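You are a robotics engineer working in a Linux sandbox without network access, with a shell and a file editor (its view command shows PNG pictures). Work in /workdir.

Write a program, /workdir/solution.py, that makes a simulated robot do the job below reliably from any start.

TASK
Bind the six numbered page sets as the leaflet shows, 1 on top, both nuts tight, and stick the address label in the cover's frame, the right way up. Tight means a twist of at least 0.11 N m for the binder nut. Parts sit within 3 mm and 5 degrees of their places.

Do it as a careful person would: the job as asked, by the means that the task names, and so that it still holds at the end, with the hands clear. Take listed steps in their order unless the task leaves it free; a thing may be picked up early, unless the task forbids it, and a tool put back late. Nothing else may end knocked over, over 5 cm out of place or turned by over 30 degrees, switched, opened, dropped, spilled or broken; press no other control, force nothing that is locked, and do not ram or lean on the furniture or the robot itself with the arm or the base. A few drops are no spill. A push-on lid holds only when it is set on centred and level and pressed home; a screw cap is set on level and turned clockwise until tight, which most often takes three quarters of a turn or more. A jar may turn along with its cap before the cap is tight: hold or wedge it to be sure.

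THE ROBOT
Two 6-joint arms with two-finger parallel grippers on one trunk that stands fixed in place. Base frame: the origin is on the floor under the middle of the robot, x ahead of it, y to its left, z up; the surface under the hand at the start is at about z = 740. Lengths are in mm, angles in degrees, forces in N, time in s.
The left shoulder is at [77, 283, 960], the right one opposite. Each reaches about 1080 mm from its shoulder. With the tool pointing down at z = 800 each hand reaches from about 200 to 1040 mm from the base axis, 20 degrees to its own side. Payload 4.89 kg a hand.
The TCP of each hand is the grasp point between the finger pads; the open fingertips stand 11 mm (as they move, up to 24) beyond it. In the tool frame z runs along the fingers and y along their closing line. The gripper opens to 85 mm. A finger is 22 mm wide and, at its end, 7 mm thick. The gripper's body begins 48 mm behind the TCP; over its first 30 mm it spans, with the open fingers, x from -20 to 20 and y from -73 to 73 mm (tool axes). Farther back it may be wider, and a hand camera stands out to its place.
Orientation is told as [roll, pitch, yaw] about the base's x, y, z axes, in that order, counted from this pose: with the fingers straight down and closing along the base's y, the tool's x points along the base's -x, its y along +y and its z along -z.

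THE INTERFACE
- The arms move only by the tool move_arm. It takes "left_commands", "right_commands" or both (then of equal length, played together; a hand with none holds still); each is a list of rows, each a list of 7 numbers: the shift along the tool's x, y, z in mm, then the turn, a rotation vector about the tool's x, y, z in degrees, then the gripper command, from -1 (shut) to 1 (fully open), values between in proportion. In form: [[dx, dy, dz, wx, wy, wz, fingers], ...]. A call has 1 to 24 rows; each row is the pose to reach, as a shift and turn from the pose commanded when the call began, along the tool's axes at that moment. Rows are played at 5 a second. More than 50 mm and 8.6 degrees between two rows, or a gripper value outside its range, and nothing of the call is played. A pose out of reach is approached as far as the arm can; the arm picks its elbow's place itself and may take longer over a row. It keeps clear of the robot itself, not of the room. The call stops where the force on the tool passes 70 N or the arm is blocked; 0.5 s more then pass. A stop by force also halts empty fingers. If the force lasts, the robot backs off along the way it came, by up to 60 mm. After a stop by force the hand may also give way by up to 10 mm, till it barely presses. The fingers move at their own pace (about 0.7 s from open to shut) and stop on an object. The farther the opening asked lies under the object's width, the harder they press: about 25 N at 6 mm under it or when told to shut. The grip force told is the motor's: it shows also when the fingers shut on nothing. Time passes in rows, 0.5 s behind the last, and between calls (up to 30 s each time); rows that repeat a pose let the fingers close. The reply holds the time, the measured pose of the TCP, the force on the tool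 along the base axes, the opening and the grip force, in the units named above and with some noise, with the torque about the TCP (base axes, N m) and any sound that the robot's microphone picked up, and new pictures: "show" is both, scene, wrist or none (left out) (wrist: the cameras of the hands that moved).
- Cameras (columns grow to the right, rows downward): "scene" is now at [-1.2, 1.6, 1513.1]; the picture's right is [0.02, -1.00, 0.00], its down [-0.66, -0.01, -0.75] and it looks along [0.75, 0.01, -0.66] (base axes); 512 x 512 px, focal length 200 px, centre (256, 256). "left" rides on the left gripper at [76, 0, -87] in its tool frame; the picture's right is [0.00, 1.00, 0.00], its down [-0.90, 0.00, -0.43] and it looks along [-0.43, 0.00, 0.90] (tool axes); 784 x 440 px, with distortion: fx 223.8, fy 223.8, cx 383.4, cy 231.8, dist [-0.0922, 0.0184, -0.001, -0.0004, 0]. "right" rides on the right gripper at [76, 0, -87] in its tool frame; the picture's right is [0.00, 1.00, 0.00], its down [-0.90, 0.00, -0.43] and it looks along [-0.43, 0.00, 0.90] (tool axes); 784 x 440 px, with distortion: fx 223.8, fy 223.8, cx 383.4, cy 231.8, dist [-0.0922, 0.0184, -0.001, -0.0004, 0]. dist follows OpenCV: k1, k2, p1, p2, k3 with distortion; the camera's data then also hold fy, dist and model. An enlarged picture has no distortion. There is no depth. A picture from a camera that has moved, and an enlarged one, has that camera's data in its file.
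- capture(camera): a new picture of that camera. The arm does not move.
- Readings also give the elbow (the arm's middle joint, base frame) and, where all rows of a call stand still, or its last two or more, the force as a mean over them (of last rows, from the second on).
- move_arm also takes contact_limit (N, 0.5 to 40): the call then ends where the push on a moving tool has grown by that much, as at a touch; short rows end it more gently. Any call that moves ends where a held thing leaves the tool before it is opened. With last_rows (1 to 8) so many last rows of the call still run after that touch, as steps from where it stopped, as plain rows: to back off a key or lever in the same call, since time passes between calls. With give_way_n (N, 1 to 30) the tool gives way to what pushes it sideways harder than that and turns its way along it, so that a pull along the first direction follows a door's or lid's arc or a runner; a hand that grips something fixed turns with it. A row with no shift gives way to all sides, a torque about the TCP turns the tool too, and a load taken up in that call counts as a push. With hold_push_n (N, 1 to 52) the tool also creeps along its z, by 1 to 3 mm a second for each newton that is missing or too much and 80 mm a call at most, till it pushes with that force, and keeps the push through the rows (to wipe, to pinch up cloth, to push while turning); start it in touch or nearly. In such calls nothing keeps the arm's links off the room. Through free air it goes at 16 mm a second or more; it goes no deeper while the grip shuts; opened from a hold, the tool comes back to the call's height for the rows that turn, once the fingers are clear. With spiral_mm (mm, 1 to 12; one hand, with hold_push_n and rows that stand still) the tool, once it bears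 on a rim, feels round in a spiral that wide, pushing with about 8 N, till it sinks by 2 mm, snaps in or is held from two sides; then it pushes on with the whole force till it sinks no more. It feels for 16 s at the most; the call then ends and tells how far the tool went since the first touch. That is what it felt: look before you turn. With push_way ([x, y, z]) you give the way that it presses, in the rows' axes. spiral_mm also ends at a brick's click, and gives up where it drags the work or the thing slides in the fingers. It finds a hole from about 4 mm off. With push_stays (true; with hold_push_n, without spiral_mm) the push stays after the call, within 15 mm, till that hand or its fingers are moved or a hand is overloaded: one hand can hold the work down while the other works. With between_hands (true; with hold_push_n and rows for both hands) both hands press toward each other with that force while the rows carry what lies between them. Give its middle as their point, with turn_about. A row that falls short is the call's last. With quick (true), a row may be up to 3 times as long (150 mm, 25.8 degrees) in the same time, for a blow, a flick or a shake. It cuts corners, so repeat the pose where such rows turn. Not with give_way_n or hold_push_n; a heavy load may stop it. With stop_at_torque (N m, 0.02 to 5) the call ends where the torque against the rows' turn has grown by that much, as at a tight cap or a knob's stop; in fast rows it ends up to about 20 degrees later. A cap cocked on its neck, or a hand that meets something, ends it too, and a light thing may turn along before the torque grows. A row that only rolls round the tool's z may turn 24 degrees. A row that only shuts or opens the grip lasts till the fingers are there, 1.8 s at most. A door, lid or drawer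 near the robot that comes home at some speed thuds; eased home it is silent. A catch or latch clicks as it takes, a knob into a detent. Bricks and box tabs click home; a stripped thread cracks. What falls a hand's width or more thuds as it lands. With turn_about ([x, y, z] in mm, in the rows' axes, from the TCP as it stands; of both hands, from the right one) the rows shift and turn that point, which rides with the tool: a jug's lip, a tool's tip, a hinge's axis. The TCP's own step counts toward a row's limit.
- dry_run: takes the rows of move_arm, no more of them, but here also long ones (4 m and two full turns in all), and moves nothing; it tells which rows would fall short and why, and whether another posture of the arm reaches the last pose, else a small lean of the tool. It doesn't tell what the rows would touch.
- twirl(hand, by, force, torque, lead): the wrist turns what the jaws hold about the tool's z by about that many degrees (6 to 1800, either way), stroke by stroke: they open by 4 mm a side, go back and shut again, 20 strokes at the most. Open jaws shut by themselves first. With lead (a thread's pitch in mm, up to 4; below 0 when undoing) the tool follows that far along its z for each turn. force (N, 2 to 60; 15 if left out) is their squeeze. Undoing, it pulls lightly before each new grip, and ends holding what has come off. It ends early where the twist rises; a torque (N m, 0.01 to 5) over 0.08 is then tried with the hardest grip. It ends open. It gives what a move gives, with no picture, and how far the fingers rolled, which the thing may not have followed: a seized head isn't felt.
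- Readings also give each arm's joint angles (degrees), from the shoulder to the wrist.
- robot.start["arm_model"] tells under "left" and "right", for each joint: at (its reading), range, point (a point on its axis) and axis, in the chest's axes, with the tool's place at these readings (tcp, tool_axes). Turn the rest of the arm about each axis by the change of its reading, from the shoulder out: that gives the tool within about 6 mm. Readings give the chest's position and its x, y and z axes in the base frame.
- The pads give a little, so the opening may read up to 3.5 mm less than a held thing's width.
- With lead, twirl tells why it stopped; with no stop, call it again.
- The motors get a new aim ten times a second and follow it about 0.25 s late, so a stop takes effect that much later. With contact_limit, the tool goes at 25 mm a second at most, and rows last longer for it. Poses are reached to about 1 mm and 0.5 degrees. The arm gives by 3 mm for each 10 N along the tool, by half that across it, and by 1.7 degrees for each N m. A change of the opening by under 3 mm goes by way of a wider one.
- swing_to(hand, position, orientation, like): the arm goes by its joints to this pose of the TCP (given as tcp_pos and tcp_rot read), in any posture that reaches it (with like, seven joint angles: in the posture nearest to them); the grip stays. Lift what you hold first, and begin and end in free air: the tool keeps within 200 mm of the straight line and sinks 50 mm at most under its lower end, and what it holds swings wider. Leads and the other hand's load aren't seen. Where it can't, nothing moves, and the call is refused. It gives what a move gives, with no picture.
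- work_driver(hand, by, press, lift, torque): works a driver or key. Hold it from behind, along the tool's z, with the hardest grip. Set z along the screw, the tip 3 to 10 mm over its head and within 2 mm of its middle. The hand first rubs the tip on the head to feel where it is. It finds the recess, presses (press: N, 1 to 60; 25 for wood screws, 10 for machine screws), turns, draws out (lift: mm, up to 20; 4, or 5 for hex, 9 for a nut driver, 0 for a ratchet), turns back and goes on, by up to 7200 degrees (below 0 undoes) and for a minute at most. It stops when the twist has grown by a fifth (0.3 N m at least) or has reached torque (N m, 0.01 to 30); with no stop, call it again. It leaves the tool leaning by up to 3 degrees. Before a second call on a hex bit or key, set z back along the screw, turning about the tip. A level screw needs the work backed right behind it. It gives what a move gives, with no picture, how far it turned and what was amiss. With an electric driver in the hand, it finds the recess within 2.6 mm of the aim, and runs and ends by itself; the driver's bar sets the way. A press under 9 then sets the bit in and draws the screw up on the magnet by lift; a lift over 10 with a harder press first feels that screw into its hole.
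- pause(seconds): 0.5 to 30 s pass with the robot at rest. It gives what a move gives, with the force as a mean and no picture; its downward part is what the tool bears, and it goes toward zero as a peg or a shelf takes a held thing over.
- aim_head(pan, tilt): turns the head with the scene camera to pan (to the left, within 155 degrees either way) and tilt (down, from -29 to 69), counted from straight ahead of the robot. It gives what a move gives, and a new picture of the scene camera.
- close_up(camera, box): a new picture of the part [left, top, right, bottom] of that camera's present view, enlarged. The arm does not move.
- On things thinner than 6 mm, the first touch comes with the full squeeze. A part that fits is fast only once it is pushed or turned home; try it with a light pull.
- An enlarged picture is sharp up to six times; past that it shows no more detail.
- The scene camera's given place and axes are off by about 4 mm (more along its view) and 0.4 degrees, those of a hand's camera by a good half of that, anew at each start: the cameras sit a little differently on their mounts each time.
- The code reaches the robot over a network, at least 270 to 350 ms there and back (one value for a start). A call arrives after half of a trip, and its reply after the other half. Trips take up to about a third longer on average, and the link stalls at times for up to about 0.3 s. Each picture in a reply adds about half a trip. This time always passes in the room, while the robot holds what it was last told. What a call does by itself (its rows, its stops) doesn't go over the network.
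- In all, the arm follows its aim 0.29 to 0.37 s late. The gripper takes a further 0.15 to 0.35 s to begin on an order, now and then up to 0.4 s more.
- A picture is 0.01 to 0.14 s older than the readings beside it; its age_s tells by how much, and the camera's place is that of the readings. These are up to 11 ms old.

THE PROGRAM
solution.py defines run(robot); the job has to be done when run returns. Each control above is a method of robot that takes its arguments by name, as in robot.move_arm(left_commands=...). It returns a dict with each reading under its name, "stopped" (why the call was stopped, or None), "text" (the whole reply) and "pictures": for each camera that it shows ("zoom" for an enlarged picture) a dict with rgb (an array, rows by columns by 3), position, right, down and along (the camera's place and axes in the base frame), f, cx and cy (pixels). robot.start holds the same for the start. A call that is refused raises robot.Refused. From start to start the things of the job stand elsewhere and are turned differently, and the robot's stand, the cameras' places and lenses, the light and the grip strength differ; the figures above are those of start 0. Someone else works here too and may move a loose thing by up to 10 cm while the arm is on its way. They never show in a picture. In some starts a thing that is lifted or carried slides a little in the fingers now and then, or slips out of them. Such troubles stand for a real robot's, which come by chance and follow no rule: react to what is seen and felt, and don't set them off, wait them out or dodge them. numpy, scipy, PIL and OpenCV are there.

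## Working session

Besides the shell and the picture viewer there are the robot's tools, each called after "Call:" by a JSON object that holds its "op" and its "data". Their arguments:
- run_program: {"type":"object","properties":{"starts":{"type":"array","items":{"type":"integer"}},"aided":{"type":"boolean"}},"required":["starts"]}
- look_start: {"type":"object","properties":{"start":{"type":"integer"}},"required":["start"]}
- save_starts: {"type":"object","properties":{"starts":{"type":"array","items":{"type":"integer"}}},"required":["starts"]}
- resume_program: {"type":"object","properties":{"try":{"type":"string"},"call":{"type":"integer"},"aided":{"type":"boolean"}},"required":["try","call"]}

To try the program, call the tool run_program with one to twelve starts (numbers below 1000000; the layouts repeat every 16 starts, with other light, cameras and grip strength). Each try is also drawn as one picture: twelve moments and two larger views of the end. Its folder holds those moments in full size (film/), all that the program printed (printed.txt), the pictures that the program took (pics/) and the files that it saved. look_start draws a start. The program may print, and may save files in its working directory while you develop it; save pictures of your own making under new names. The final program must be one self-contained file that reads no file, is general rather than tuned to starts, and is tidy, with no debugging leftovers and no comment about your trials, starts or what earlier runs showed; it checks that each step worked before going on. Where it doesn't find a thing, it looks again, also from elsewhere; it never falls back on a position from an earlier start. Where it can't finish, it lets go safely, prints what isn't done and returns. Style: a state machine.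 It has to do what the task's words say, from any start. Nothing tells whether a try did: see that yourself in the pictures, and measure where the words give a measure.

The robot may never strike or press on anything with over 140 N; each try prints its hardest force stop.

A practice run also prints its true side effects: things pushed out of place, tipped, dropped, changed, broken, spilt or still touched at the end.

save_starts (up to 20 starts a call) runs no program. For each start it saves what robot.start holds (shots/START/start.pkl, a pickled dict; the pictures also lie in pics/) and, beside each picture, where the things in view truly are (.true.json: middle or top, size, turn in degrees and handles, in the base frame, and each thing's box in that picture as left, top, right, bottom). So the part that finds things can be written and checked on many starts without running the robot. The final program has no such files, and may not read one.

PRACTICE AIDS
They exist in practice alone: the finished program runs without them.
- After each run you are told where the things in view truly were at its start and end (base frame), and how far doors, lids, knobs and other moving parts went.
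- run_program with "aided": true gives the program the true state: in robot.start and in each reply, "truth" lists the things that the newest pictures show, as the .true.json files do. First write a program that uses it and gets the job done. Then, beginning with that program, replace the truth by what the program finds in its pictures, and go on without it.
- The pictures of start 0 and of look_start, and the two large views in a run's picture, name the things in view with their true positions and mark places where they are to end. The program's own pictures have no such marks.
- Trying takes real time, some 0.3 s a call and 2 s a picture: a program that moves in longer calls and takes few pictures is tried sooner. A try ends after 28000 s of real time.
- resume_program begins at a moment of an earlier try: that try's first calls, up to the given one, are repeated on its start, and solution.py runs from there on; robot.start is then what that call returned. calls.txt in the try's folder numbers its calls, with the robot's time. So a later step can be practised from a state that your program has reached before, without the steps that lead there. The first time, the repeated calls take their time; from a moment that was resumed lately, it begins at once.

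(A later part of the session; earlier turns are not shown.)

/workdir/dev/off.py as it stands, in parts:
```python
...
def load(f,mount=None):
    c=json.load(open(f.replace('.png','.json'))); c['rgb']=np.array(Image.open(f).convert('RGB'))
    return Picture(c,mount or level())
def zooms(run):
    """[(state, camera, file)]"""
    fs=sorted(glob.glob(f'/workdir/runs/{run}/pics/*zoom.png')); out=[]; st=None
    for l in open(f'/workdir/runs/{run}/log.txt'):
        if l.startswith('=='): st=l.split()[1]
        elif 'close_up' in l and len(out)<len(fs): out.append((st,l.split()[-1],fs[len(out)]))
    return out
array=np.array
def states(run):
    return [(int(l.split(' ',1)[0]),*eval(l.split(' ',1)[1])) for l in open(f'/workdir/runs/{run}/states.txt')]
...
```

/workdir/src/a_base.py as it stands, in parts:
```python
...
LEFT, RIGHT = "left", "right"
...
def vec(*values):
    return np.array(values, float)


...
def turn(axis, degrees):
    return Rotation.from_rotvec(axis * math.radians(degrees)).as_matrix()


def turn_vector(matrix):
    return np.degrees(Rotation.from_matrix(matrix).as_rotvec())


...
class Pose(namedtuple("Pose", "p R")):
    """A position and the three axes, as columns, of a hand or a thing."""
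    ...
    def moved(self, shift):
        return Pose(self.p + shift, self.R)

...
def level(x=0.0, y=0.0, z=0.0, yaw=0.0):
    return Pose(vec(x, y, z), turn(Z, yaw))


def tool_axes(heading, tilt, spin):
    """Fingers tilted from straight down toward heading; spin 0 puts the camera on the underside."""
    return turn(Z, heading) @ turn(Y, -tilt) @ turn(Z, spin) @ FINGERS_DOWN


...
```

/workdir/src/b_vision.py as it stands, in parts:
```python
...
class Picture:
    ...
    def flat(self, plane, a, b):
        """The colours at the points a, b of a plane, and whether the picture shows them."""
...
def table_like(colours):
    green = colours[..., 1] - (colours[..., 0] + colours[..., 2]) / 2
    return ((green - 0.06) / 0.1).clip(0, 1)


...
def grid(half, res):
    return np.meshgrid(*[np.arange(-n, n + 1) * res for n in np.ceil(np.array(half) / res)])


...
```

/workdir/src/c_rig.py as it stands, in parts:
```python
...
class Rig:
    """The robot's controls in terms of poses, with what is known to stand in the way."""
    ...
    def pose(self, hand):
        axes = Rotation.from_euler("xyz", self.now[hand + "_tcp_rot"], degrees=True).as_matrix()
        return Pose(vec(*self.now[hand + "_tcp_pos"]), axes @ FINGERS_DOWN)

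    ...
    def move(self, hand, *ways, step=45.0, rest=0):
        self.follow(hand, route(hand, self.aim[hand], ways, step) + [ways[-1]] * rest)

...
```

```bash
cd /workdir; cat src/d_job.py
```

```text
# ---------------------------------------------------------------- the job

Grasp = namedtuple("Grasp", "hand grip pick place")


def other(hand):
    return LEFT if hand == RIGHT else RIGHT


def bar_spheres(grip):
    return [np.r_[grip.inverse().at(along, 0, 5), 9] for along in range(-66, 67, 22)]


def nut_spheres(grip):
    return [np.r_[grip.inverse().at(a, b, 7), 7] for a in (-4, 4) for b in (-4, 4)]


def approach(hand, pose):
    """The corridor along the fingers."""
    return corridor(hand, pose, -pose.R[:, 2])


class Job:
    """The state machine. Each state does one step, checks it and returns the next state."""

    def __init__(self, robot):
        self.rig = Rig(robot)
        self.posts = None           # midway between the posts' tips, x away from the robot
        self.rack = self.slots = None
        self.label = None
        self.grasp = None           # how the bar or a nut is held
        self.held = None            # the sheet's pose in the left hand
        self.sheets_on = 0
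        self.bar_on = False
        self.nuts_tight = 0
        self.label_on = False

    def run(self):
        state, setbacks = self.survey, Counter()
        while state:
            try:
                state = state()
            except Setback as setback:
                print(f"{state.__name__}: {setback}")
                key = (state.__name__, self.sheets_on, self.nuts_tight)
                setbacks[key] += 1
                state = None
        self.report()

    def report(self):
        missing = [sheet.name for sheet in SHEETS[self.sheets_on:]]
        missing += ["clamp bar"] * (not self.bar_on) + ["nut"] * (2 - self.nuts_tight)
        missing += ["label"] * (not self.label_on)
        print("Not done: " + ", ".join(missing) if missing else "The binder is bound and labelled.")

    # ------------------------------------------------------------ finding things

    def overviews(self):
        """Pictures of the table with the point each one shows: from the head, then from the hands."""
        rig = self.rig
        rig.park(LEFT, RIGHT)
        for y in (-150, -500, 200, 500):
            point = vec(860, y, 770)
            yield rig.look("scene", point, 330), point
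        middle = self.posts.p[1] if self.posts else 0.0
        for x, aside in ((960, 0), (900, -330), (700, -150), (900, 300), (700, 200), (780, -560)):
            point = vec(x, middle + aside, TABLE)
            hand = LEFT if point[1] > 0 else RIGHT
            rig.park(other(hand))
            pose = rig.viewpoint(hand, point, 165 if hand == RIGHT else -165, 400, 20)
            if pose:
                rig.opening[hand] = 85.0
                rig.travel(hand, pose)
                yield rig.look(hand, point, 260), point

    def candidates(self, shape, height, angles, least):
        """Places on the table that look like a shape, found view by view."""
        for picture, point in self.overviews():
            for hit in find(picture, shape, level(*point[:2], height), (290, 250), angles, 3):
                if hit.score > least:
                    yield hit.pose

    def survey(self):
        rig = self.rig
        for hand in (LEFT, RIGHT):
            rig.move(hand, within_reach(hand, rig.aim[hand].at_height(1160)), rig.home(hand))
        rig.aim_head(0, 42)
        binder = next(self.candidates(BINDER, BACK_COVER, span(15, 1), 0.5), None)
        if not binder:
            raise Setback("the binder is not in sight")
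        self.set_posts(binder.at_height(POST_RIM) @ level(POST_BEHIND))
        behind = (binder @ level(220)).at_height(TABLE)
        leaflet = find(rig.look("scene", behind.p, 420), LEAFLET, behind, (120, 220), span(30, 3))[0]
        if leaflet.score > 0.5:
            rig.obstacles["leaflet"] = Box(leaflet.pose @ Pose(vec(60, 0, 128), turn(Y, 20)), vec(15, 215, 145))
        for side in (1, -1):
            around = binder @ level(-100, 310 * side)
            rack = find_rack(rig.look("scene", around.at(100, 0, 80), 300), around, (130, 170))
            if rack:
                self.set_rack(*rack)
                return self.calibrate
        raise Setback("the rack's tabs are not in sight")

    def set_posts(self, posts):
        self.posts = posts
        self.rig.obstacles.update(cradle=block(posts, 29, -90, 122, 808),
                                  stack=block(posts, 14, -154, 107, COVER_TOP + 1, 795),
                                  posts=block(posts, 12, -12, 54, 843))

    def set_rack(self, rack, slots):
        self.rack, self.slots = rack, slots
        full = self.sheets_on < len(SHEETS)
        self.rig.obstacles["rack"] = block(rack, 230, -30, 108 if full else 75, 936 if full else 815)

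    def calibrate(self):
        """Learn how each hand's camera sits, and with it the exact places of the posts and the rack."""
        rig = self.rig
        self.calibrate_camera(LEFT)
        middle = self.rack.at_height(915).at(3 * SLOT_PITCH, 0, 0)
        rig.travel(LEFT, Pose(middle + self.rack.R @ vec(-170, 0, 165), tool_axes(self.rack.yaw, 10, 0)))
        rack = find_rack(rig.look(LEFT, middle, 130), self.rack, (45, 45))
        if not rack or rack[1] != self.slots:
            raise Setback("the head and the hand read the tabs differently")
        self.set_rack(*rack)
        rig.park(LEFT)
        self.calibrate_camera(RIGHT)
        return self.pick_sheet

    def calibrate_camera(self, hand):
        rig = self.rig
        rig.park(other(hand))
        rig.mount[hand] = level()
        rig.opening[hand] = 85.0
        sightings = []
        for spin, distance, tilt in ((90, 165, 15), (-90, 165, 15), (-150, 240, 30)):
            rig.travel(hand, rig.viewpoint(hand, self.posts.p, spin, distance, tilt))
            picture = rig.look(hand, self.posts.p, 55 if sightings else 70)
            tips = find_post_tips(picture, self.posts, 10 if sightings else 25)
            if not tips:
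                raise Setback("the posts are not in sight")
            sightings.append((picture.camera, tips))
            self.set_posts(pair_pose(*tips, Z))
        rig.mount[hand], posts = fit_mount(sightings, self.posts)
        self.set_posts(posts)

    def remeasure_posts(self, picture):
        tips = find_post_tips(picture, self.posts, 5)
        if tips and abs(norm(tips[1] - tips[0]) - 2 * POST_ASIDE) < 1.5:
            self.set_posts(pair_pose(*tips, Z))

    # ------------------------------------------------------------ page sets and cover

    def over_posts(self, height, behind=0.0):
        """A sheet's pose with its holes at a height over the posts and its held edge raised."""
        return self.posts.at_height(height) @ Pose(behind * X, turn(Y, 13))

    def pick_sheet(self):
        rig = self.rig
        slot = self.slots[self.sheets_on]
        top = (self.rack @ level(slot * SLOT_PITCH - 2)).at_height(FIRST_SLOT_TOP + slot * SLOT_RISE)
        standing = top @ Pose((HOLE_INSET - SHEET_DEPTH) * Z, turn(Y, 90))

        def lifted(shift, lean):
            foot = standing.at(HOLE_INSET, 0, 0) + top.R @ shift
            return Pose(foot, top.R @ turn(Y, 90 - lean)) @ level(-HOLE_INSET)

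        for aslant in (0, 10, 20, 30):
            axes = turn(X, -aslant) @ tool_axes(0, 0, 90)
            pick = top @ Pose(-18.5 * Z - FINGERTIP * axes[:, 2], axes)
            if reachable(LEFT, lifted(20 * Z, 1.5) @ standing.inverse() @ pick, 8):
                break
        hovers = [top @ Pose(shift, turn(Y, -lean)) @ top.inverse() @ pick
                  for shift, lean in ((vec(-30, 0, 95), 18), (vec(0, 0, 42), 6))]
        rig.opening[LEFT] = 18.0
        rig.travel(LEFT, within_reach(LEFT, hovers[0]))
        rig.move(LEFT, hovers[1])
        if rig.touch(LEFT, pick, 8, step=15):
            raise Setback("the fingers met something over the rack")
        if not 0.9 < rig.fingers(LEFT, 0) < 4.5:
            raise Setback("no sheet is between the fingers")
        self.held = rig.pose(LEFT).inverse() @ standing
        ways = [lifted(vec(*shift), lean) for shift, lean in (
            ((0, 0, 20), 1.5), ((0, 0, 44), 4), ((6, 0, 80), 10), ((5, 0, 125), 25), ((0, 0, 185), 45))]
        ways += [self.posts.at_height(height) @ Pose(vec(x, y, 0), turn(Y, slope))
                 for x, y, height, slope in ((-175, 200, 970, 25), (-175, 60, 950, 14), (-130, 0, 875, 13))]
        ways.append(self.over_posts(848, 10))
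        rig.move(LEFT, *[within_reach(LEFT, way @ self.held.inverse()) for way in ways])
        return self.thread_sheet

    def thread_sheet(self):
        rig = self.rig
        for _ in range(4):
            face = rig.pose(LEFT) @ self.held @ level(z=SHEET_THICK / 2)
            picture = rig.look(RIGHT, face.p, 60)
            holes = find_holes(picture, face, 18, 10)
            if not holes:
                raise Setback("the sheet's holes are not in sight")
            self.held = rig.pose(LEFT).inverse() @ holes @ level(z=-SHEET_THICK / 2)
            grip = self.held.inverse()
            rig.settle(LEFT, self.over_posts(840) @ grip, self.held.p)
            free = rig.torque(LEFT, rig.pose(LEFT).p)
            rig.shift(LEFT, -10 * Z, step=3, rest=2)
            if abs((rig.torque(LEFT, rig.pose(LEFT).p) - free) @ self.posts.R[:, 1]) < 0.15:
                break
            rig.move(LEFT, self.over_posts(848, 10) @ grip)
        else:
            raise Setback("the holes do not go over the posts")
        low = self.over_posts(BACK_COVER + self.sheets_on * SHEET_THICK + 7)
        rig.shift(LEFT, (low.p[2] - 830) * Z, step=4)
        rig.fingers(LEFT, 10)
        clear = low @ level(-50) @ grip
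        rig.move(LEFT, clear, step=10)
        rig.move(LEFT, Pose(clear.p + self.posts.R @ vec(-90, 60, 100), self.posts.R @ turn(Y, 15) @ self.posts.R.T @ clear.R))
        return self.check_sheet

    def check_sheet(self):
        rig = self.rig
        sheet = SHEETS[self.sheets_on]
        place = (self.posts @ level(HOLE_INSET - SHEET_DEPTH / 2)).at_height(BACK_COVER + (self.sheets_on + 1) * SHEET_THICK)
        outline = Shape(lambda colours, res: likeness(colours, (*sheet.colour[:2], sheet.colour[2] + 0.3)),
                        lambda a, b: rim(rectangle(a, b, SHEET_DEPTH / 2, 105.5), 2.5), (82, 113), 1.0)
        hit = find(rig.look(RIGHT, place.p, 125), outline, place, 15, span(6, 1))[0]
        NOTE("sheet", sheet.name, hit.score, hit.pose.p - place.p, hit.pose.yaw - place.yaw)
        tips = find_post_tips(rig.look(RIGHT, self.posts.p, 55), self.posts, 5)
        NOTE("tips", tips and tips[0] - self.posts.at(0, -40, 0), tips and tips[1] - self.posts.at(0, 40, 0))
        self.sheets_on += 1
        if self.sheets_on < len(SHEETS):
            return self.pick_sheet
        self.set_rack(self.rack, self.slots)
        self.remeasure_posts(rig.look(RIGHT, self.posts.p, 55))
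        return self.find_feeder

    # ------------------------------------------------------------ picking loose parts

    def find_feeder(self):
        for label in self.candidates(LABEL, LABEL_ON_FEEDER, span(60, 3), 0.67):
            self.set_label(label)
            return self.pick_bar
        raise Setback("the label is not in sight")

    def set_label(self, label):
        self.label = label
        self.rig.obstacles["feeder"] = block(label, 112, -14, 62, 816)
        self.rig.obstacles["label"] = Box(label, vec(36, 52, 2))

    def choose(self, options, opening, load):
        """The first of the options that the arm reaches with room to spare, else the roomiest."""
        best, best_room = None, 2.0
        for hand, grip, part, places in options:
            ways = approach(hand, part @ grip)
            places = [place for place in places if all(reachable(hand, way) for way in corridor(hand, place @ grip)[:2])]
            if places and all(reachable(hand, way) for way in ways[:2]):
                rows = [ways[0], *route(hand, ways[0], ways[1:], 15)]
                room = min(self.rig.room(rows, opening), self.rig.room(rows, 0, load(grip)) + 5)
                if room > best_room:
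                    best, best_room = Grasp(hand, grip, ways[0], places[0]), room
            if best_room > 10:
                break
        return best

    def plan_bar(self, bar):
        seat = self.posts.at_height(COVER_TOP)
        choices = sorted(itertools.product((RIGHT, LEFT), (15, 5, 25, 35, 45, 55), (0, -20, -58), (0, -8, 8), (0, 180)),
                         key=lambda c: abs(c[1] - 12) + abs(c[2]) / 2 + 5 * abs(c[3]) + 5 * (c[0] == LEFT))
        return self.choose(((hand, pinch(tilt, 180, along), bar @ level(yaw=end) @ Pose(abs(lean) / 6 * Z, turn(X, lean)),
                             [seat @ level(yaw=90), seat @ level(yaw=-90)])
                            for hand, tilt, along, lean, end in choices), 30, bar_spheres)

    def plan_nut(self, nut):
        seat = self.next_post().at_height(NUT_START)
        choices = sorted(itertools.product((RIGHT, LEFT), (0, 10, 18, 25, 32, 40), (0, 180), span(165, 15)),
                         key=lambda c: c[1] + abs(c[3]) / 10 + c[2] / 40 + 12 * (c[0] == LEFT))
        return self.choose(((hand, pinch(tilt, spin), level(*nut.p, outward(hand, nut.p) + aside),
                             [level(*seat.p, outward(hand, seat.p) + off) for off in (0, -25, 25)])
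                            for hand, tilt, spin, aside in choices), 38, nut_spheres)

    def next_post(self):
        return self.posts @ level(0, POST_ASIDE * (1 if self.nuts_tight else -1))

    def measure_bar(self, hand, bar):
        picture = self.rig.look(hand, bar.p, 75)
        rough = find(picture, BAR, bar.at_height(TABLE + 7), 30, span(24, 2))[0]
        holes = find_holes(picture, rough.pose.at_height(TABLE + BAR_THICK) @ level(yaw=-90), 14, 5)
        NOTE("bar", rough.score, rough.pose.p, holes and holes.p, holes and holes.yaw + 90)
        return holes and (holes @ level(yaw=90)).at_height(TABLE)

    def measure_nut(self, hand, nut):
        picture = self.rig.look(hand, nut.p, 45)
        rough = find(picture, NUT, nut.at_height(TABLE + NUT_THICK), 25)[0]
        hole = find(picture, NUT_HOLE, rough.pose, 6)[0]
        NOTE("nut", rough.score, hole.score, hole.pose.p)
        return hole.pose.at_height(TABLE) if rough.score > 1.3 and hole.score > 0.12 else None

    def home_in(self, part, plan, measure, opening):
        """Bring a hand over a loose part and look until its place is sure. Returns the grasp, or None."""
        rig = self.rig
        for look in range(4):
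            grasp = plan(part)
            if not grasp:
                return None
            hand, ways = grasp.hand, approach(grasp.hand, grasp.pick)
            rig.park(other(hand))
            rig.opening[hand] = opening
            offset = rig.pose(hand).inverse() @ ways[3]
            if norm(offset.p) > 55 or norm(turn_vector(offset.R)) > 12:
                rig.travel(hand, ways[4])
            rig.move(hand, *ways[3:1:-1] if look else ways[3:4])
            seen = measure(hand, part)
            if not seen:
                return None
            if look and norm(seen.p - part.p) < 2.5:
                return grasp._replace(pick=seen @ part.inverse() @ grasp.pick)
            part = seen
        return None

    def pick_part(self, candidates, plan, measure, opening, width):
        rig = self.rig
        grasps = (self.home_in(part.at_height(TABLE), plan, measure, opening) for part in candidates)
        grasp = next(filter(None, grasps), None)
        if not grasp:
            raise Setback("the part is not to be found or not to be reached")
        hand, pick = grasp.hand, grasp.pick
        rig.move(hand, approach(hand, pick)[1])
        if rig.touch(hand, pick, 6, step=5) > 3:
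            raise Setback("the fingers came down on something")
        if abs(rig.fingers(hand, 0) - width + 0.8) > 2.5:
            raise Setback("the part is not between the fingers")
        self.grasp = grasp
        rig.move(hand, *approach(hand, pick)[1:], step=30)

    # ------------------------------------------------------------ clamp bar

    def pick_bar(self):
        self.pick_part(self.candidates(BAR, TABLE + 6, span(90, 3), 1.8), self.plan_bar, self.measure_bar, 30, BAR_WIDTH)
        return self.set_bar

    def set_bar(self):
        rig = self.rig
        hand, grip, _, seat = self.grasp
        ways = corridor(hand, (seat @ grip).moved(12 * Z))
        rig.travel(hand, ways[3], bar_spheres(grip))
        rig.move(hand, ways[2], ways[1])
        face = rig.pose(hand) @ grip.inverse() @ level(z=BAR_THICK, yaw=-90)
        holes = find_holes(rig.look(hand, face.p, 60), face, 10, 2)
        if not holes:
            raise Setback("the bar's holes are not in sight")
        slid = (holes.p - face.p) @ face.R[:, 1]
        NOTE("bar in hand", holes.p - face.p, holes.yaw - face.yaw)
        goal = seat @ level(-slid) @ grip
        rig.settle(hand, goal.moved(20 * Z), grip.inverse().p)
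        if rig.lower(hand, 21, 5) > 6:
            raise Setback("the bar does not go over the posts")
        rig.fingers(hand, 30)
        rig.move(hand, *corridor(hand, rig.aim[hand])[1:3])
        top = self.posts.at_height(COVER_TOP + BAR_THICK)
        picture = rig.look(hand, top.p, 60)
        self.remeasure_posts(picture)
        self.bar_on = True
        return self.pick_nut

    # ------------------------------------------------------------ nuts

    def pick_nut(self):
        self.pick_part(self.candidates(NUT, TABLE + 9, (0,), 1.75), self.plan_nut, self.measure_nut, 38, NUT_WIDTH)
        return self.set_nut

    def set_nut(self):
        rig = self.rig
        hand, grip, _, seat = self.grasp
        ways = corridor(hand, seat @ grip)
        rig.travel(hand, ways[3])
        rig.move(hand, ways[2], ways[1])
        top = rig.pose(hand) @ grip.inverse() @ level(z=NUT_THICK)
        hole = find(rig.look(hand, top.p, 25), NUT_HOLE, top, 8)[0]
        slid = (hole.pose.p - top.p) @ top.R[:, 0]
        NOTE("nut in hand", hole.score, hole.pose.p - top.p)
        goal = seat @ level(-slid) @ grip
        rig.move(hand, goal.moved(6 * Z))
        rig.lower(hand, 10, 4, step=1.5)
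        NOTE("nut sank to", rig.pose(hand).p - goal.p)
        if rig.pose(hand).p[2] > goal.p[2] + 1.8:
            raise Setback("the nut does not go on the post")
        rig.fingers(hand, 38)
        rig.move(hand, *corridor(hand, rig.aim[hand])[1:3])
        return self.turn_nut

    def plan_strokes(self, post):
        """The hand, its grip and the headings between which it can turn the nut."""
        for tilt, hand in itertools.product((0, 8, 14, 20, 26, 32), (self.grasp.hand, other(self.grasp.hand))):
            middle, grip = outward(hand, post), pinch(tilt, 0)
            for half in (120, 90, 60):
                poses = [level(*post[:2], NUT_START, middle + aside) @ grip for aside in span(half, 15)]
                if all(reachable(hand, pose, 8) for pose in poses) and self.rig.room([pose.moved(20 * Z) for pose in poses], 38) > 8:
                    return hand, grip, middle + half, middle - half
        raise Setback("no hand can turn the nut")

    def turn_nut(self):
        rig = self.rig
        post = self.next_post().p
        hand, grip, first, last = self.plan_strokes(post)
        seated = COVER_TOP + BAR_THICK
        turned = 0.0

        def holding(heading):
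            return level(*post[:2], max(seated, NUT_START - THREAD_PITCH * turned / 360), heading) @ grip

        def heading():
            middle = (first + last) / 2
            return middle + (level(yaw=-middle) @ rig.pose(hand) @ grip.inverse()).yaw

        def arc(start, end, pitch):
            return [holding(angle) for angle in np.linspace(start, end, math.ceil(abs(end - start) / pitch) + 1)[1:]]

        def twist():
            return rig.torque(hand, post)[2]

        rig.opening[hand] = 38.0
        if hand != self.grasp.hand:
            rig.park(other(hand))
        ways = corridor(hand, holding(first))
        rig.travel(hand, ways[2])
        rig.move(hand, ways[1])
        rig.move(hand, ways[0], step=8)
        while turned < 10 * 360:
            idle = twist()
            rig.opening[hand] = 0.0
            stopped = rig.play(hand, [rig.aim[hand]] + arc(first, last, 8), stop_at_torque=0.12)
            if abs(rig.width(hand) - NUT_WIDTH + 0.8) > 3:
                raise Setback("the nut is not between the fingers")
            reached = heading()
            turned += first - reached
            NOTE("stroke", turned, twist() - idle, stopped)
            firm = 0
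            while stopped and reached > last + 4 and firm < 2:
                reached -= 4
                rig.move(hand, holding(reached), rest=2)
                NOTE("creep", reached, twist() - idle)
                firm = firm + 1 if twist() - idle > TIGHT else 0
            rig.opening[hand] = 38.0
            if firm == 2:
                rig.fingers(hand, 38)
                rig.move(hand, *corridor(hand, rig.aim[hand])[1:4])
                self.nuts_tight += 1
                return self.pick_nut if self.nuts_tight < 2 else self.peel_label
            rig.follow(hand, [rig.aim[hand]] + arc(reached, first, 24) + [holding(first)], quick=True)
        raise Setback("the nut turns without getting tight")

    # ------------------------------------------------------------ label

    def frame(self):
        return (self.posts @ level(-FRAME_AHEAD)).at_height(COVER_TOP)

    def fingertip_pose(self, frame):
        """A function that puts the left hand's shut fingertips at a point over the frame."""
        for tilt in range(12, 45, 3):
            axes = tool_axes(outward(LEFT, frame.p), tilt, -90)
            if reachable(LEFT, Pose(frame.at(30, -42, 20) - FINGERTIP * axes[:, 2], axes), 8):
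                break
        lowest = axes @ vec(0, 7 * np.sign(-axes[2, 1]), FINGERTIP)
        return lambda *point: Pose(frame.at(*point) - lowest, axes)

    def label_view(self):
        return self.rig.viewpoint(LEFT, self.frame().p, -150, 215, 18)

    def peel_label(self):
        rig = self.rig
        rig.park(LEFT)
        rig.opening[RIGHT] = 85.0
        rig.travel(RIGHT, rig.viewpoint(RIGHT, self.label.p, 90, 210))
        picture = rig.look(RIGHT, self.label.p, 130)
        rough = find(picture, LABEL, self.label, 110, span(45, 3))[0]
        exact = find(rig.look(RIGHT, rough.pose.p, 70), LABEL_EDGES, rough.pose, 8, span(5, 0.5))[0]
        NOTE("label", rough.score, exact.score, exact.pose.p, exact.pose.yaw)
        if rough.score < 0.6 or exact.score < 0.4:
            raise Setback("the label is not where it was")
        self.set_label(exact.pose)
        axes = tool_axes(0, 72, 90)
        grip = Pose(vec(-11.3, -45, 0.3) - 30 * axes[:, 2], axes)
        pick = self.label @ grip
        standoff = self.label @ level(-45) @ grip
        rig.opening[RIGHT] = 24.0
        rig.travel(RIGHT, self.label @ level(-70, 0, 90) @ grip)
        rig.move(RIGHT, self.label @ level(-55, 0, 45) @ grip)
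        again = find(rig.look(RIGHT, self.label.p, 60), LABEL, self.label, 40, span(20, 2))[0]
        NOTE("label again", again.score, again.pose.p - self.label.p, again.pose.yaw - self.label.yaw)
        rig.move(RIGHT, standoff)
        rig.move(RIGHT, pick, step=10)
        rig.fingers(RIGHT, 0)
        for rise in (3, 6, 12):
            rig.move(RIGHT, pick.moved(rise * Z), step=1.5)
        if rig.force(RIGHT)[2] < -4:
            raise Setback("the label does not come off")
        rig.move(RIGHT, pick.moved(70 * Z), step=10)
        self.grasp = Grasp(RIGHT, grip, pick, self.frame())
        return self.lay_label

    def lay_label(self):
        rig = self.rig
        frame, grip = self.frame(), self.grasp.grip
        rig.opening[LEFT] = 85.0
        rig.travel(LEFT, self.label_view())
        hit = find(rig.look(LEFT, frame.p, 65), FRAME, frame, 8, span(4, 0.5))[0]
        NOTE("frame", hit.score, hit.pose.p - frame.p, hit.pose.yaw - frame.yaw)
        frame = hit.pose
        tip = self.fingertip_pose(frame)
        aim = frame @ level(yaw=1.5)
        rig.move(RIGHT, aim @ level(-70, -60, 70) @ grip, aim @ level(0, 0, 45) @ grip)
        rig.move(RIGHT, aim @ level(0, 0, 9) @ grip, step=6)
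        for _ in range(3):
            hit = find(rig.look(LEFT, frame.p, 65), LABEL_CORNER, frame.moved(1.5 * Z), 15, span(12, 0.5))[0]
            NOTE("corner", hit.score, frame.inverse().at(*hit.pose.p), hit.pose.yaw - frame.yaw)
            break
        rig.opening[LEFT] = 0.0
        rig.move(LEFT, within_reach(LEFT, tip(0, 35, 70)), tip(0, 20, 16))
        rig.lower(LEFT, 20, 3)
        rig.play(LEFT, [rig.aim[LEFT]] * 6, hold_push_n=8, push_stays=True)
        rig.fingers(RIGHT, 5)
        held = rig.aim[RIGHT]
        rig.move(RIGHT, held @ level(z=-25), step=3)
        rig.move(RIGHT, held @ level(z=-70), (held @ level(z=-110)).moved(frame.R @ vec(0, -120, 60)))
        self.label = frame
        return self.press_label

    def press_label(self):
        rig = self.rig
        frame = self.label
        tip = self.fingertip_pose(frame)
        height = (frame.inverse().at(*rig.pose(LEFT).p) - frame.inverse().at(*tip(0, 20, 0).p))[2]
        for strokes in (((0, 0), (26, 0), (-26, 0), (-26, -20), (26, -20), (26, -39), (-26, -39), (0, -39)),
                        ((0, 0), (0, 20), (26, 20), (-26, 20), (-26, 39), (26, 39), (0, 39))):
            rig.follow(LEFT, route(LEFT, rig.aim[LEFT], [tip(a, b, height) for a, b in strokes], 7), hold_push_n=8, push_stays=True)
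        rig.move(LEFT, rig.aim[LEFT].moved(15 * Z), within_reach(LEFT, tip(0, 35, 70)))
        rig.opening[LEFT] = 85.0
        rig.move(LEFT, self.label_view())
        return self.inspect

    def inspect(self):
        rig = self.rig
        picture = rig.look(LEFT, self.label.p, 70)
        frame = find(picture, FRAME, self.label, 8, span(4, 0.5))[0]
        label = find(picture, LABEL_EDGES, frame.pose.moved(0.3 * Z), 10, span(8, 0.5))[0]
        NOTE("end", frame.score, label.score, frame.pose.inverse().at(*label.pose.p), label.pose.yaw - frame.pose.yaw)
        self.label_on = True
        rig.opening[LEFT] = rig.opening[RIGHT] = 40.0
        rig.park(LEFT, RIGHT)
        return None


def run(robot):
    Job(robot).run()
```

```bash
cd /workdir; ls dev runs; cat dev/lg.sh; cat dev/off.py; cat dev/truth.py; cat dev/mock.py
```

```text
dev:
e1.py
e10.py
e11.py
e12.py
e13.py
e14.py
e15.py
e16.py
e17.py
e18.py
e19.py
e2.py
e3.py
e4.py
e5.py
e6.py
e7.py
e8.py
e9.py
kin.py
lg.sh
lib.py
lib2.py
mock.py
mont.py
off.py
ov.py
t1.py
t2.py
t3.py
t4.py
t5.py
t6.py
t7.py
t8.py
truth.py
vis.py

runs:
002_start3
003_start3
004_start3
005_start3
006_start1
006_start10
006_start3
006_start6
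007_start3
008_start3
009_start3
010_start3
011_start3
012_start3
013_start3
014_start12
014_start2
014_start3
014_start6
015_start10
015_start11
015_start13
015_start14
015_start6
015_start7
016_start11
016_start13
016_start6
016_start7
017_start10
017_start13
017_start26
017_start7
018_start10
018_start11
018_start13
018_start7
019_start12
019_start7
019_start8
020_start10
020_start13
020_start7
021_start3
022_start3
023_start3
024_start0
024_start1
024_start10
024_start2
024_start4
024_start5
024_start7
024_start9
025_start19
025_start22
025_start24
025_start27
025_start28
025_start29
025_start30
025_start31
026_start10
026_start14
026_start3
026_start9
027_start9
028_start10
028_start14
028_start9
029_start9
030_start0
030_start10
030_start14
030_start7
030_start9
#!/bin/bash
# lg.sh run from_pattern nlines [truth regex]
awk -v p="$2" '$0~p{on=1} on' /workdir/runs/$1/log.txt | grep -E "^[^ ]|   #|T .*(${4:-XXX})" | grep -v close_up | sed -E 's/stopped in row/STOP/; s/the force on the tool changed by as much as was asked.*/touch/; s/; the commanded.*//; s/, / /g' | cut -c1-${W:-170} | head -${3:-40}
import sys,glob,json
exec(''.join(open('/workdir/src/'+f).read() for f in('a_base.py','b_vision.py','c_rig.py','d_job.py')))
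from truth import L
from PIL import Image
np.set_printoptions(precision=2,suppress=True,linewidth=200)
def NOTE(*a): print('  #',*a)
def load(f,mount=None):
    c=json.load(open(f.replace('.png','.json'))); c['rgb']=np.array(Image.open(f).convert('RGB'))
    return Picture(c,mount or level())
def zooms(run):
    """[(state, camera, file)]"""
    fs=sorted(glob.glob(f'/workdir/runs/{run}/pics/*zoom.png')); out=[]; st=None
    for l in open(f'/workdir/runs/{run}/log.txt'):
        if l.startswith('=='): st=l.split()[1]
        elif 'close_up' in l and len(out)<len(fs): out.append((st,l.split()[-1],fs[len(out)]))
    return out
array=np.array
def states(run):
    return [(int(l.split(' ',1)[0]),*eval(l.split(' ',1)[1])) for l in open(f'/workdir/runs/{run}/states.txt')]
def lay(run): return L[int(run.split('start')[1])%16]
import glob
# layout: label, nuts, bar, binder, leaflet
L={0:((882,-410,-88),[(714,-234),(956,-254)],(695,-38,-96),(810,0),(1083,18,-91)),
1:((835,-320,-69),[(740,-15),(751,-170)],(1001,58,109),(860,100),(1165,26,-88)),
2:((855,-332,-94),[(792,-148),(933,-111)],(688,8,-98),(810,50),(1117,-16,-80)),
3:((869,-389,-84),[(721,-178),(788,-243)],(921,-261,-22),(810,0),(1085,50,-90)),
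4:((872,-302,-59),[(678,-109),(679,-270)],(772,-367,-105),(810,0),(1156,87,-79)),
5:((889,-350,-112),[(653,-236),(714,-103)],(840,-222,-5),(810,0),(1137,75,-71)),
6:((810,-345,-94),[(826,-108),(849,-242)],(864,-174,7),(810,50),(1105,98,-106)),
7:((771,-290,-98),[(726,-78),(778,-123)],(705,33,58),(810,50),(1032,-91,-96)),
8:((851,-256,-104),[(722,-109),(889,-136)],(683,-249,-51),(810,50),(1099,-66,-87)),
9:((874,-375,-105),[(752,-391),(816,-231)],(712,-232,72),(810,0),(1115,-70,-109)),
10:((743,-595,-75),[(765,-377),(843,-450)],(931,-78,104),(810,-200),(1147,-293,-85)),
11:((751,-423,-68),[(722,-148),(788,-271)],(940,-258,-20),(860,-50),(1203,7,-101)),
12:((876,-253,-89),[(715,-287),(832,-223)],(752,-115,1),(810,50),(1054,141,-90)),
13:((786,-387,-98),[(846,-174),(850,-261)],(656,-106,-123),(810,0),(1092,68,-85)),
14:((724,-498,-78),[(702,-345),(807,-263)],(945,-340,67),(860,-100),(1165,-19,-70)),
15:((847,-417,-75),[(771,-440),(771,-378)],(707,-574,-107),(810,-100),(1118,-41,-109))}
SURV={int(d.split('start')[1])%16:sorted(glob.glob(d+'/pics/*zoom.png')) for d in glob.glob('/workdir/runs/024_*')+glob.glob('/workdir/runs/025_*')}
import sys,time,pickle,inspect as insp
exec(''.join(open('/workdir/src/'+f).read() for f in('a_base.py','b_vision.py','c_rig.py','d_job.py')))
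from truth import *
np.set_printoptions(precision=0,suppress=True,linewidth=200)
def NOTE(*a): pass
def state():
    return [f.function for f in insp.stack(0) if f.function in STATES_][0]
STATES_='survey calibrate pick_sheet thread_sheet check_sheet find_feeder pick_bar set_bar pick_nut set_nut turn_nut peel_label lay_label press_label inspect recover drag_bar'.split()
class Mock:
    class Refused(Exception): pass
    def __init__(s,n):
        s.start=pickle.load(open('/workdir/shots/%d/start.pkl'%n,'rb')); s.r={k:v for k,v in s.start.items() if k!='pictures'}; s.r['stopped']=None
        s.t=0; s.strokes=0; s.worst={}; s.n=n; s.calls=0; s.looks=0; s.z=0
    def flag(s,kind,v):
        k=(state(),kind); s.worst[k]=min(s.worst.get(k,1e9),round(v))
    def move_arm(s,left_commands=None,right_commands=None,**o):
        h=LEFT if left_commands else RIGHT; rows=left_commands or right_commands; rig=s.job.rig; st=state()
        assert 1<=len(rows)<=24
        p0=rig.pose(h); prev=p0; k=3 if o.get('quick') else 1
        O=rig.pose(other(h)); so=hand_spheres(rig.opening[other(h)]); co=O.p+so[:,:3]@O.R.T
        for r in rows:
            p=p0@Pose(vec(*r[:3]),turn(vec(*r[3:6]),1)); d=prev.inverse()@p; tv=turn_vector(d.R)
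            if norm(d.p)>50*k or (norm(tv)>8.6*k): s.flag('ROWLIMIT',-norm(tv))
            sp,j7=posture(h,p)
            if sp<3: s.flag('reach',sp)
            if abs(j7)>173: s.flag('spin',175-abs(j7))
            op=(r[6]+1)*42.5
            for name,b in rig.obstacles.items():
                if st in('pick_sheet',) and name=='rack' or st in('thread_sheet','pick_sheet','set_bar','set_nut','turn_nut','lay_label','press_label') and name in('stack','posts') or st=='peel_label' and name=='label': continue
                sph=hand_spheres(op); g=b.gap(p.p+sph[:,:3]@p.R.T,sph[:,3])
                if g<6: s.flag(name,g)
            w=p.at(0,0,-242); ww=w-SHOULDER[h]; sw=math.atan2(ww[1],ww[0])-math.asin(WRIST_ASIDE[h]/max(norm(ww[:2]),200)); ac=vec(-math.sin(sw),math.cos(sw),0); lk=np.cross(ac,p.R[:,2]); lk/=norm(lk)
            if (w+100*lk)[2]-40-740<30: s.flag('wrist1',(w+100*lk)[2]-780)
            sph=hand_spheres(op); c=p.p+sph[:,:3]@p.R.T
            g=(np.linalg.norm(c[:,None]-co[None],axis=2)-sph[:,3][:,None]-so[:,3][None]).min()
            if g<25: s.flag('HANDS',g)
            prev=p
        s.t+=len(rows)*0.2+1; s.calls+=1
        s.r[h+'_tcp_pos']=list(p.p); s.r[h+'_tcp_rot']=list(Rotation.from_matrix(p.R@FINGERS_DOWN).as_euler('xyz',degrees=True))
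        w={'pick_sheet':2.3,'thread_sheet':2.3,'pick_bar':17.7,'set_bar':17.7,'pick_nut':23,'set_nut':23,'turn_nut':23}.get(st,0.3)
        s.r[h+'_width']=max(op,w) if op<1 else op; s.r['stopped']=None
        if st=='set_nut' and 'contact_limit' in o: s.r['stopped']='touch'
        s.r[h+'_contact_force']=[0,0,0]; s.r[h+'_ft_torque']=[0,0,0]
        if 'stop_at_torque' in o:
            s.strokes+=1
            if s.strokes%10==0:
                s.r['stopped']='torque'; s.z=1; s.r[h+'_tcp_pos']=list(p0.p); s.r[h+'_tcp_rot']=list(Rotation.from_matrix(p0.R@FINGERS_DOWN).as_euler('xyz',degrees=True))
        if op>1: s.z=0
        if s.z: s.r[h+'_ft_torque']=[0,0,0.3]
        return dict(s.r)
    def pause(s,seconds): return dict(s.r)
    def aim_head(s,**k): return dict(s.r,pictures={'scene':s.start['pictures']['scene']})
    def close_up(s,camera,box):
        s.looks+=1; s.t+=0.6
        return {'pictures':{'zoom':dict(s.start['pictures'][camera],rgb=np.zeros((20,20,3),np.uint8))}}
def run1(n):
    global find,find_holes,find_post_tips,find_rack,fit_mount
    lab,nuts,bar,B,lf=L[n]; m=Mock(n); j=m.job=Job(m)
    def find(pic,shape,plane,reach,angles=(0,),count=1):
        z=plane.p[2]
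        if shape is BINDER: return [Hit(1,level(*B,z))]
        if shape is LEAFLET: return [Hit(1,level(lf[0],lf[1],740,lf[2]+90)@level(-96))]
        if shape is BAR and count>1: return [Hit(2,level(bar[0],bar[1],z,bar[2]))]
        if shape is NUT and count>1: return [Hit(2,level(*nuts[j.nuts_tight],z))]
        if shape is LABEL and count>1: return [Hit(2,level(lab[0],lab[1],z,lab[2]+90))]
        return [Hit(2,plane)]
    find_holes=lambda pic,plane,*a:plane
    find_post_tips=lambda pic,posts,*a:[posts.at(0,-40,0),posts.at(0,40,0)]
    find_rack=lambda *a:(level(B[0]-120,B[1]+290,800),[3,1,4,0,5,2,6])
    fit_mount=lambda s,p:(level(),p)
    t=time.time(); j.run()
    print(n,'t',round(m.t),'calls',m.calls,'looks',m.looks,'cpu',round(time.time()-t),m.worst)
if __name__=='__main__':
    for n in map(int,sys.argv[1:]) if sys.argv[1:] else range(16): run1(n)
```

```bash
cd /workdir/dev; cat > t9.py <<'E'
from off import *
tiles=[]
for run in ('030_start9','030_start14','030_start0','030_start7'):
    zs=[z for z in zooms(run) if z[0]=='check_sheet']
    sts=[s for s in states(run) if s[1]=='check_sheet']
    row=[]
    for k,s in enumerate(sts):
        f=zs[2*k+1][2]; pic=load(f,s[3]['mount']['right']); posts=s[2]['posts']
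        a,b=grid((11,11),0.1)
        col=[]
        for side in(-1,1):
            c,_=pic.flat(posts@level(0,40*side),a,b)
            col.append((np.exp(c)*90).clip(0,255).astype(np.uint8))
        row.append(col[0])
    while len(row)<7: row.append(row[0]*0)
    tiles.append(np.hstack(row))
Image.fromarray(np.vstack(tiles)).save('/tmp/tips.png')
print(zs[1][2], pic.camera.p-posts.p, pic.focal, pic.colours.shape)
E
python3 t9.py
```

```text
/workdir/runs/030_start7/pics/047_zoom.png [-63.6    9.28 233.  ] 930.1 (443, 784, 3)
```

View /tmp/tips.png

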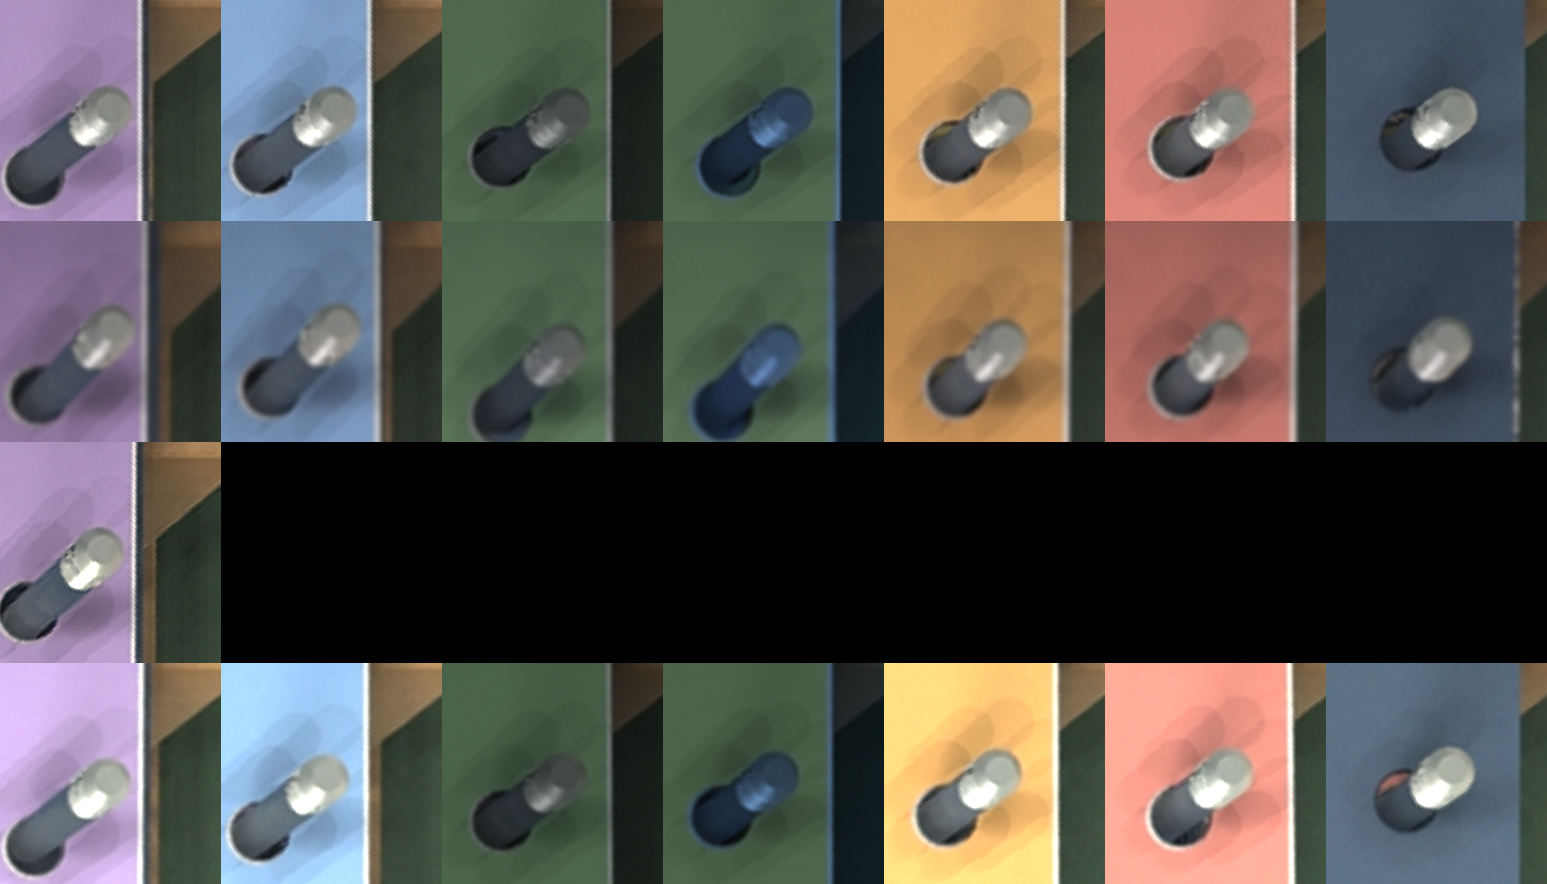

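```bash
cd /workdir/dev; cat > t10.py <<'E'
from off import *
import pickle
def bal(rgb):
    c=np.log(rgb.astype(np.float32)+10); t=c[table_like(c)>0.9]
    return (np.median(t,axis=0) if len(t)>50 else np.zeros(3)), len(t)/c[...,0].size
for run in ('030_start9','030_start7','030_start14'):
    n=int(run.split('start')[1]); st=pickle.load(open(f'/workdir/shots/{n}/start.pkl','rb'))
    for cam in('scene','left','right'):
        b,fr=bal(st['pictures'][cam]['rgb']); print(run,cam,'start',b.mean().round(2),((b[2]-b[0])/2).round(3),round(fr,2),end=' | ')
        for s,c,f in zooms(run):
            if c==cam and s not in('check_sheet','thread_sheet'):
                b,fr=bal(np.array(Image.open(f).convert('RGB'))); print(f'{b.mean():.2f},{(b[2]-b[0])/2:.3f},{fr:.2f}',end='  ')
        print()
E
python3 t10.py; ls /workdir/shots
```

```text
030_start9 scene start 4.19 0.032 0.07 | 4.27,0.038,0.47  4.28,0.037,0.34  4.36,0.034,0.41  4.28,0.037,0.47  4.28,0.037,0.47  4.28,0.037,0.47  4.28,0.037,0.47  
030_start9 left start 4.28 0.067 0.18 | 4.14,0.077,0.26  4.10,0.072,0.26  4.22,0.071,0.37  4.35,0.084,0.28  
030_start9 right start 4.25 0.023 0.18 | 4.31,0.036,0.37  4.29,0.029,0.34  4.18,0.024,0.37  4.23,0.031,0.79  4.29,0.029,0.72  4.26,0.030,0.22  4.19,0.024,0.27  4.21,0.032,0.96  4.18,0.033,0.89  4.17,0.025,0.26  4.21,0.032,0.97  4.15,0.025,0.91  4.32,0.029,0.36  
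030_start7 scene start 4.24 -0.015 0.08 | 4.30,0.007,0.43  4.32,0.007,0.31  4.36,0.007,0.43  4.30,0.007,0.44  4.30,0.007,0.44  
030_start7 left start 4.21 -0.016 0.16 | 3.94,0.000,0.10  3.71,0.000,0.11  3.98,0.000,0.28  4.32,0.000,0.29  
030_start7 right start 4.11 0.027 0.19 | 4.23,0.039,0.26  4.06,0.037,0.17  3.85,0.034,0.15  4.38,0.034,0.64  4.26,0.038,0.67  4.36,0.034,0.29  
030_start14 scene start 4.37 -0.068 0.05 | 4.45,-0.050,0.42  4.45,-0.050,0.35  4.44,-0.051,0.38  4.44,-0.051,0.44  4.34,-0.049,0.54  4.44,-0.051,0.44  
030_start14 left start 4.19 -0.008 0.12 | 4.20,0.000,0.25  4.39,0.000,0.39  4.21,0.000,0.39  4.18,0.000,0.28  
030_start14 right start 4.39 0.007 0.12 | 4.07,0.018,0.23  4.11,0.018,0.32  4.25,0.015,0.43  4.44,0.013,0.86  4.45,0.006,0.82  4.07,0.018,0.24  
0
1
10
11
12
13
14
15
2
3
4
5
6
7
8
9
```

```bash
cd /workdir; cat src/a_base.py src/b_vision.py src/c_rig.py > solution.py; cat >> solution.py <<'E'
def run(robot):
    np.set_printoptions(precision=2, suppress=True, linewidth=200)
    rig = Rig(robot)
    g = Pose(vec(872, -40, 900), tool_axes(25, 0, 0))
    rig.arrived = lambda *a: True
    rig.move(RIGHT, g)
    out = open('log.txt', 'w')
    for name, ax in (('tan', turn(Z, 25) @ Y), ('rad', turn(Z, 25) @ X), ('z', Z)):
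        res = []
        for k in list(range(0, 9)) + list(range(7, -1, -1)):
            rig.move(RIGHT, g.moved(ax * 0.3 * k))
            res.append(turn(Z, -25) @ (rig.pose(RIGHT).p - g.p))
        print(name, file=out); print(np.array(res).T, file=out)
    res = []
    for k in range(8):
        rig.move(RIGHT, g.moved(vec(20 * math.cos(k), 20 * math.sin(k), 20)))
        rig.move(RIGHT, g, rest=k % 2 * 3)
        res.append(np.r_[turn(Z, -25) @ (rig.pose(RIGHT).p - g.p), turn_vector(rig.pose(RIGHT).R @ g.R.T)])
    print(np.array(res), file=out)
    out.close()
E
```

```text
(no output)
```

Call:
{"op": "run_program", "data": {"starts": [3], "aided": true}}

```text
start 3: the program ran to its end; ended at 82 s after 68 calls; force stops 0; side effects: none; picture: runs/031_start3/film.png
truly, at the start (base frame, mm): red page set middle [755.0, 290.0, 839.0], turned -90.0 degrees; orange page set middle [857.0, 290.0, 851.0], turned -90.0 degrees; yellow page set middle [687.0, 290.0, 831.0], turned -90.0 degrees; green page set middle [823.0, 290.0, 847.0], turned -90.0 degrees; blue page set middle [721.0, 290.0, 835.0], turned -90.0 degrees; purple page set middle [789.0, 290.0, 843.0], turned -90.0 degrees; front cover middle [891.0, 290.0, 846.0], turned -90.0 degrees; address label middle [869.0, -389.0, 815.0], turned -84.0 degrees; clamp bar middle [921.0, -261.0, 744.0], turned -22.0 degrees; binder nut middle [721.0, -178.0, 746.0], turned 172.0 degrees; binder nut middle [788.0, -243.0, 746.0], turned 129.0 degrees; post binder middle [810.0, 0.0, 818.0], turned -90.0 degrees
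truly, at the end (base frame, mm): red page set middle [755.0, 290.0, 839.0], turned -90.0 degrees; orange page set middle [857.0, 290.0, 851.0], turned -90.0 degrees; yellow page set middle [687.0, 290.0, 831.0], turned -90.0 degrees; green page set middle [823.0, 290.0, 847.0], turned -90.0 degrees; blue page set middle [721.0, 290.0, 835.0], turned -90.0 degrees; purple page set middle [789.0, 290.0, 843.0], turned -90.0 degrees; front cover middle [891.0, 290.0, 846.0], turned -90.0 degrees; address label middle [869.0, -389.0, 815.0], turned -84.0 degrees; clamp bar middle [921.0, -261.0, 744.0], turned -22.0 degrees; binder nut middle [721.0, -178.0, 746.0], turned 172.0 degrees; binder nut middle [788.0, -243.0, 746.0], turned 129.0 degrees; post binder middle [810.0, 0.0, 818.0], turned -90.0 degrees; leaflet middle [1085.0, 50.0, 873.0], turned -90.0 degrees; label feeder middle [918.0, -384.0, 777.0], turned -84.0 degrees
```

```bash
cat /workdir/runs/031_start3/log.txt
```

```text
tan
[[-1.27 -0.36 -0.27  0.14 -0.04 -0.04  0.05  0.05  0.52  0.48 -0.12 -0.12 -0.12  0.96  0.72  0.72  0.72]
 [ 0.59  0.17  0.13  1.26  1.34  1.34  1.3   1.3   2.07  1.98  1.16  1.16  1.16  0.88 -0.11 -0.11 -0.11]
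 [-1.1   0.    0.1  -1.4  -0.2  -0.2  -0.2  -0.2  -0.1  -0.2  -0.2  -0.2  -0.2   0.3  -0.3  -0.1  -0.1 ]]
rad
[[ 0.72  0.72  0.72  1.24  1.53  1.53  1.53  1.53  2.48  2.48  1.45  1.36  1.36  1.36  0.16  0.25  0.25]
 [-0.11 -0.11 -0.11 -1.35 -0.27 -0.27 -0.27 -0.27 -0.83 -0.83 -0.68 -0.63 -0.63 -0.63 -1.07 -1.11 -1.11]
 [-0.1  -0.1  -0.1   0.1  -0.2  -0.3  -0.3  -0.3  -0.4  -0.1   0.   -0.1  -0.1  -0.1   0.    0.1   0.1 ]]
z
[[ 0.25  0.25  0.25  0.25  0.16  0.2   0.16  0.16  0.16  0.16  0.16  0.16  0.44 -0.11 -0.11 -0.11  0.13]
 [-1.11 -1.11 -1.11 -0.89 -0.85 -0.76 -0.85 -0.85 -0.85 -0.85 -0.85 -0.85  0.24 -0.72 -0.72 -0.72  0.27]
 [ 0.1   0.1   0.1   1.3   1.2   1.3   2.3   2.2   2.2   2.2   2.2   2.2   1.1   1.1   1.2   1.2   0.3 ]]
[[-10.37   4.5  -11.    -0.13   0.05   0.2 ]
 [ -9.36   5.25 -10.3   -0.09  -0.04   0.2 ]
 [-11.     4.8   -9.9   -0.09  -0.04   0.2 ]
 [-10.86   4.4  -10.5   -0.09  -0.04   0.2 ]
 [-11.58   4.74 -10.8   -0.22   0.01   0.2 ]
 [-10.41   4.41  -9.6   -0.09  -0.04   0.2 ]
 [-11.48   4.25 -10.9   -0.22   0.01   0.2 ]
 [-12.38   4.45 -11.4   -0.09  -0.04   0.2 ]]
```

```bash
cd /workdir; dev/lg.sh 030_start10 '== pick_bar' 30; tail -5 runs/030_start10/calls.txt | cut -c1-900; grep -n "^5[23] " runs/031_start3/calls.txt | cut -c1-600
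```

```text
== pick_bar after call 144
149 292.0 r 24 [495.3 -393.4 966.3] [2.9 53.8 -170.0] F [-0.3 -0.1 -0.4] T [0.02 0.01 0.0] w 85.5 
!! SETBACK pick_bar the right arm fell short
145 282.7 s close_up
146 283.8 s close_up
147 284.9 s close_up
148 285.8 s close_up
149 292.0 s move_arm
52:52 60.7 s move_arm
53:53 61.8 s move_arm
```

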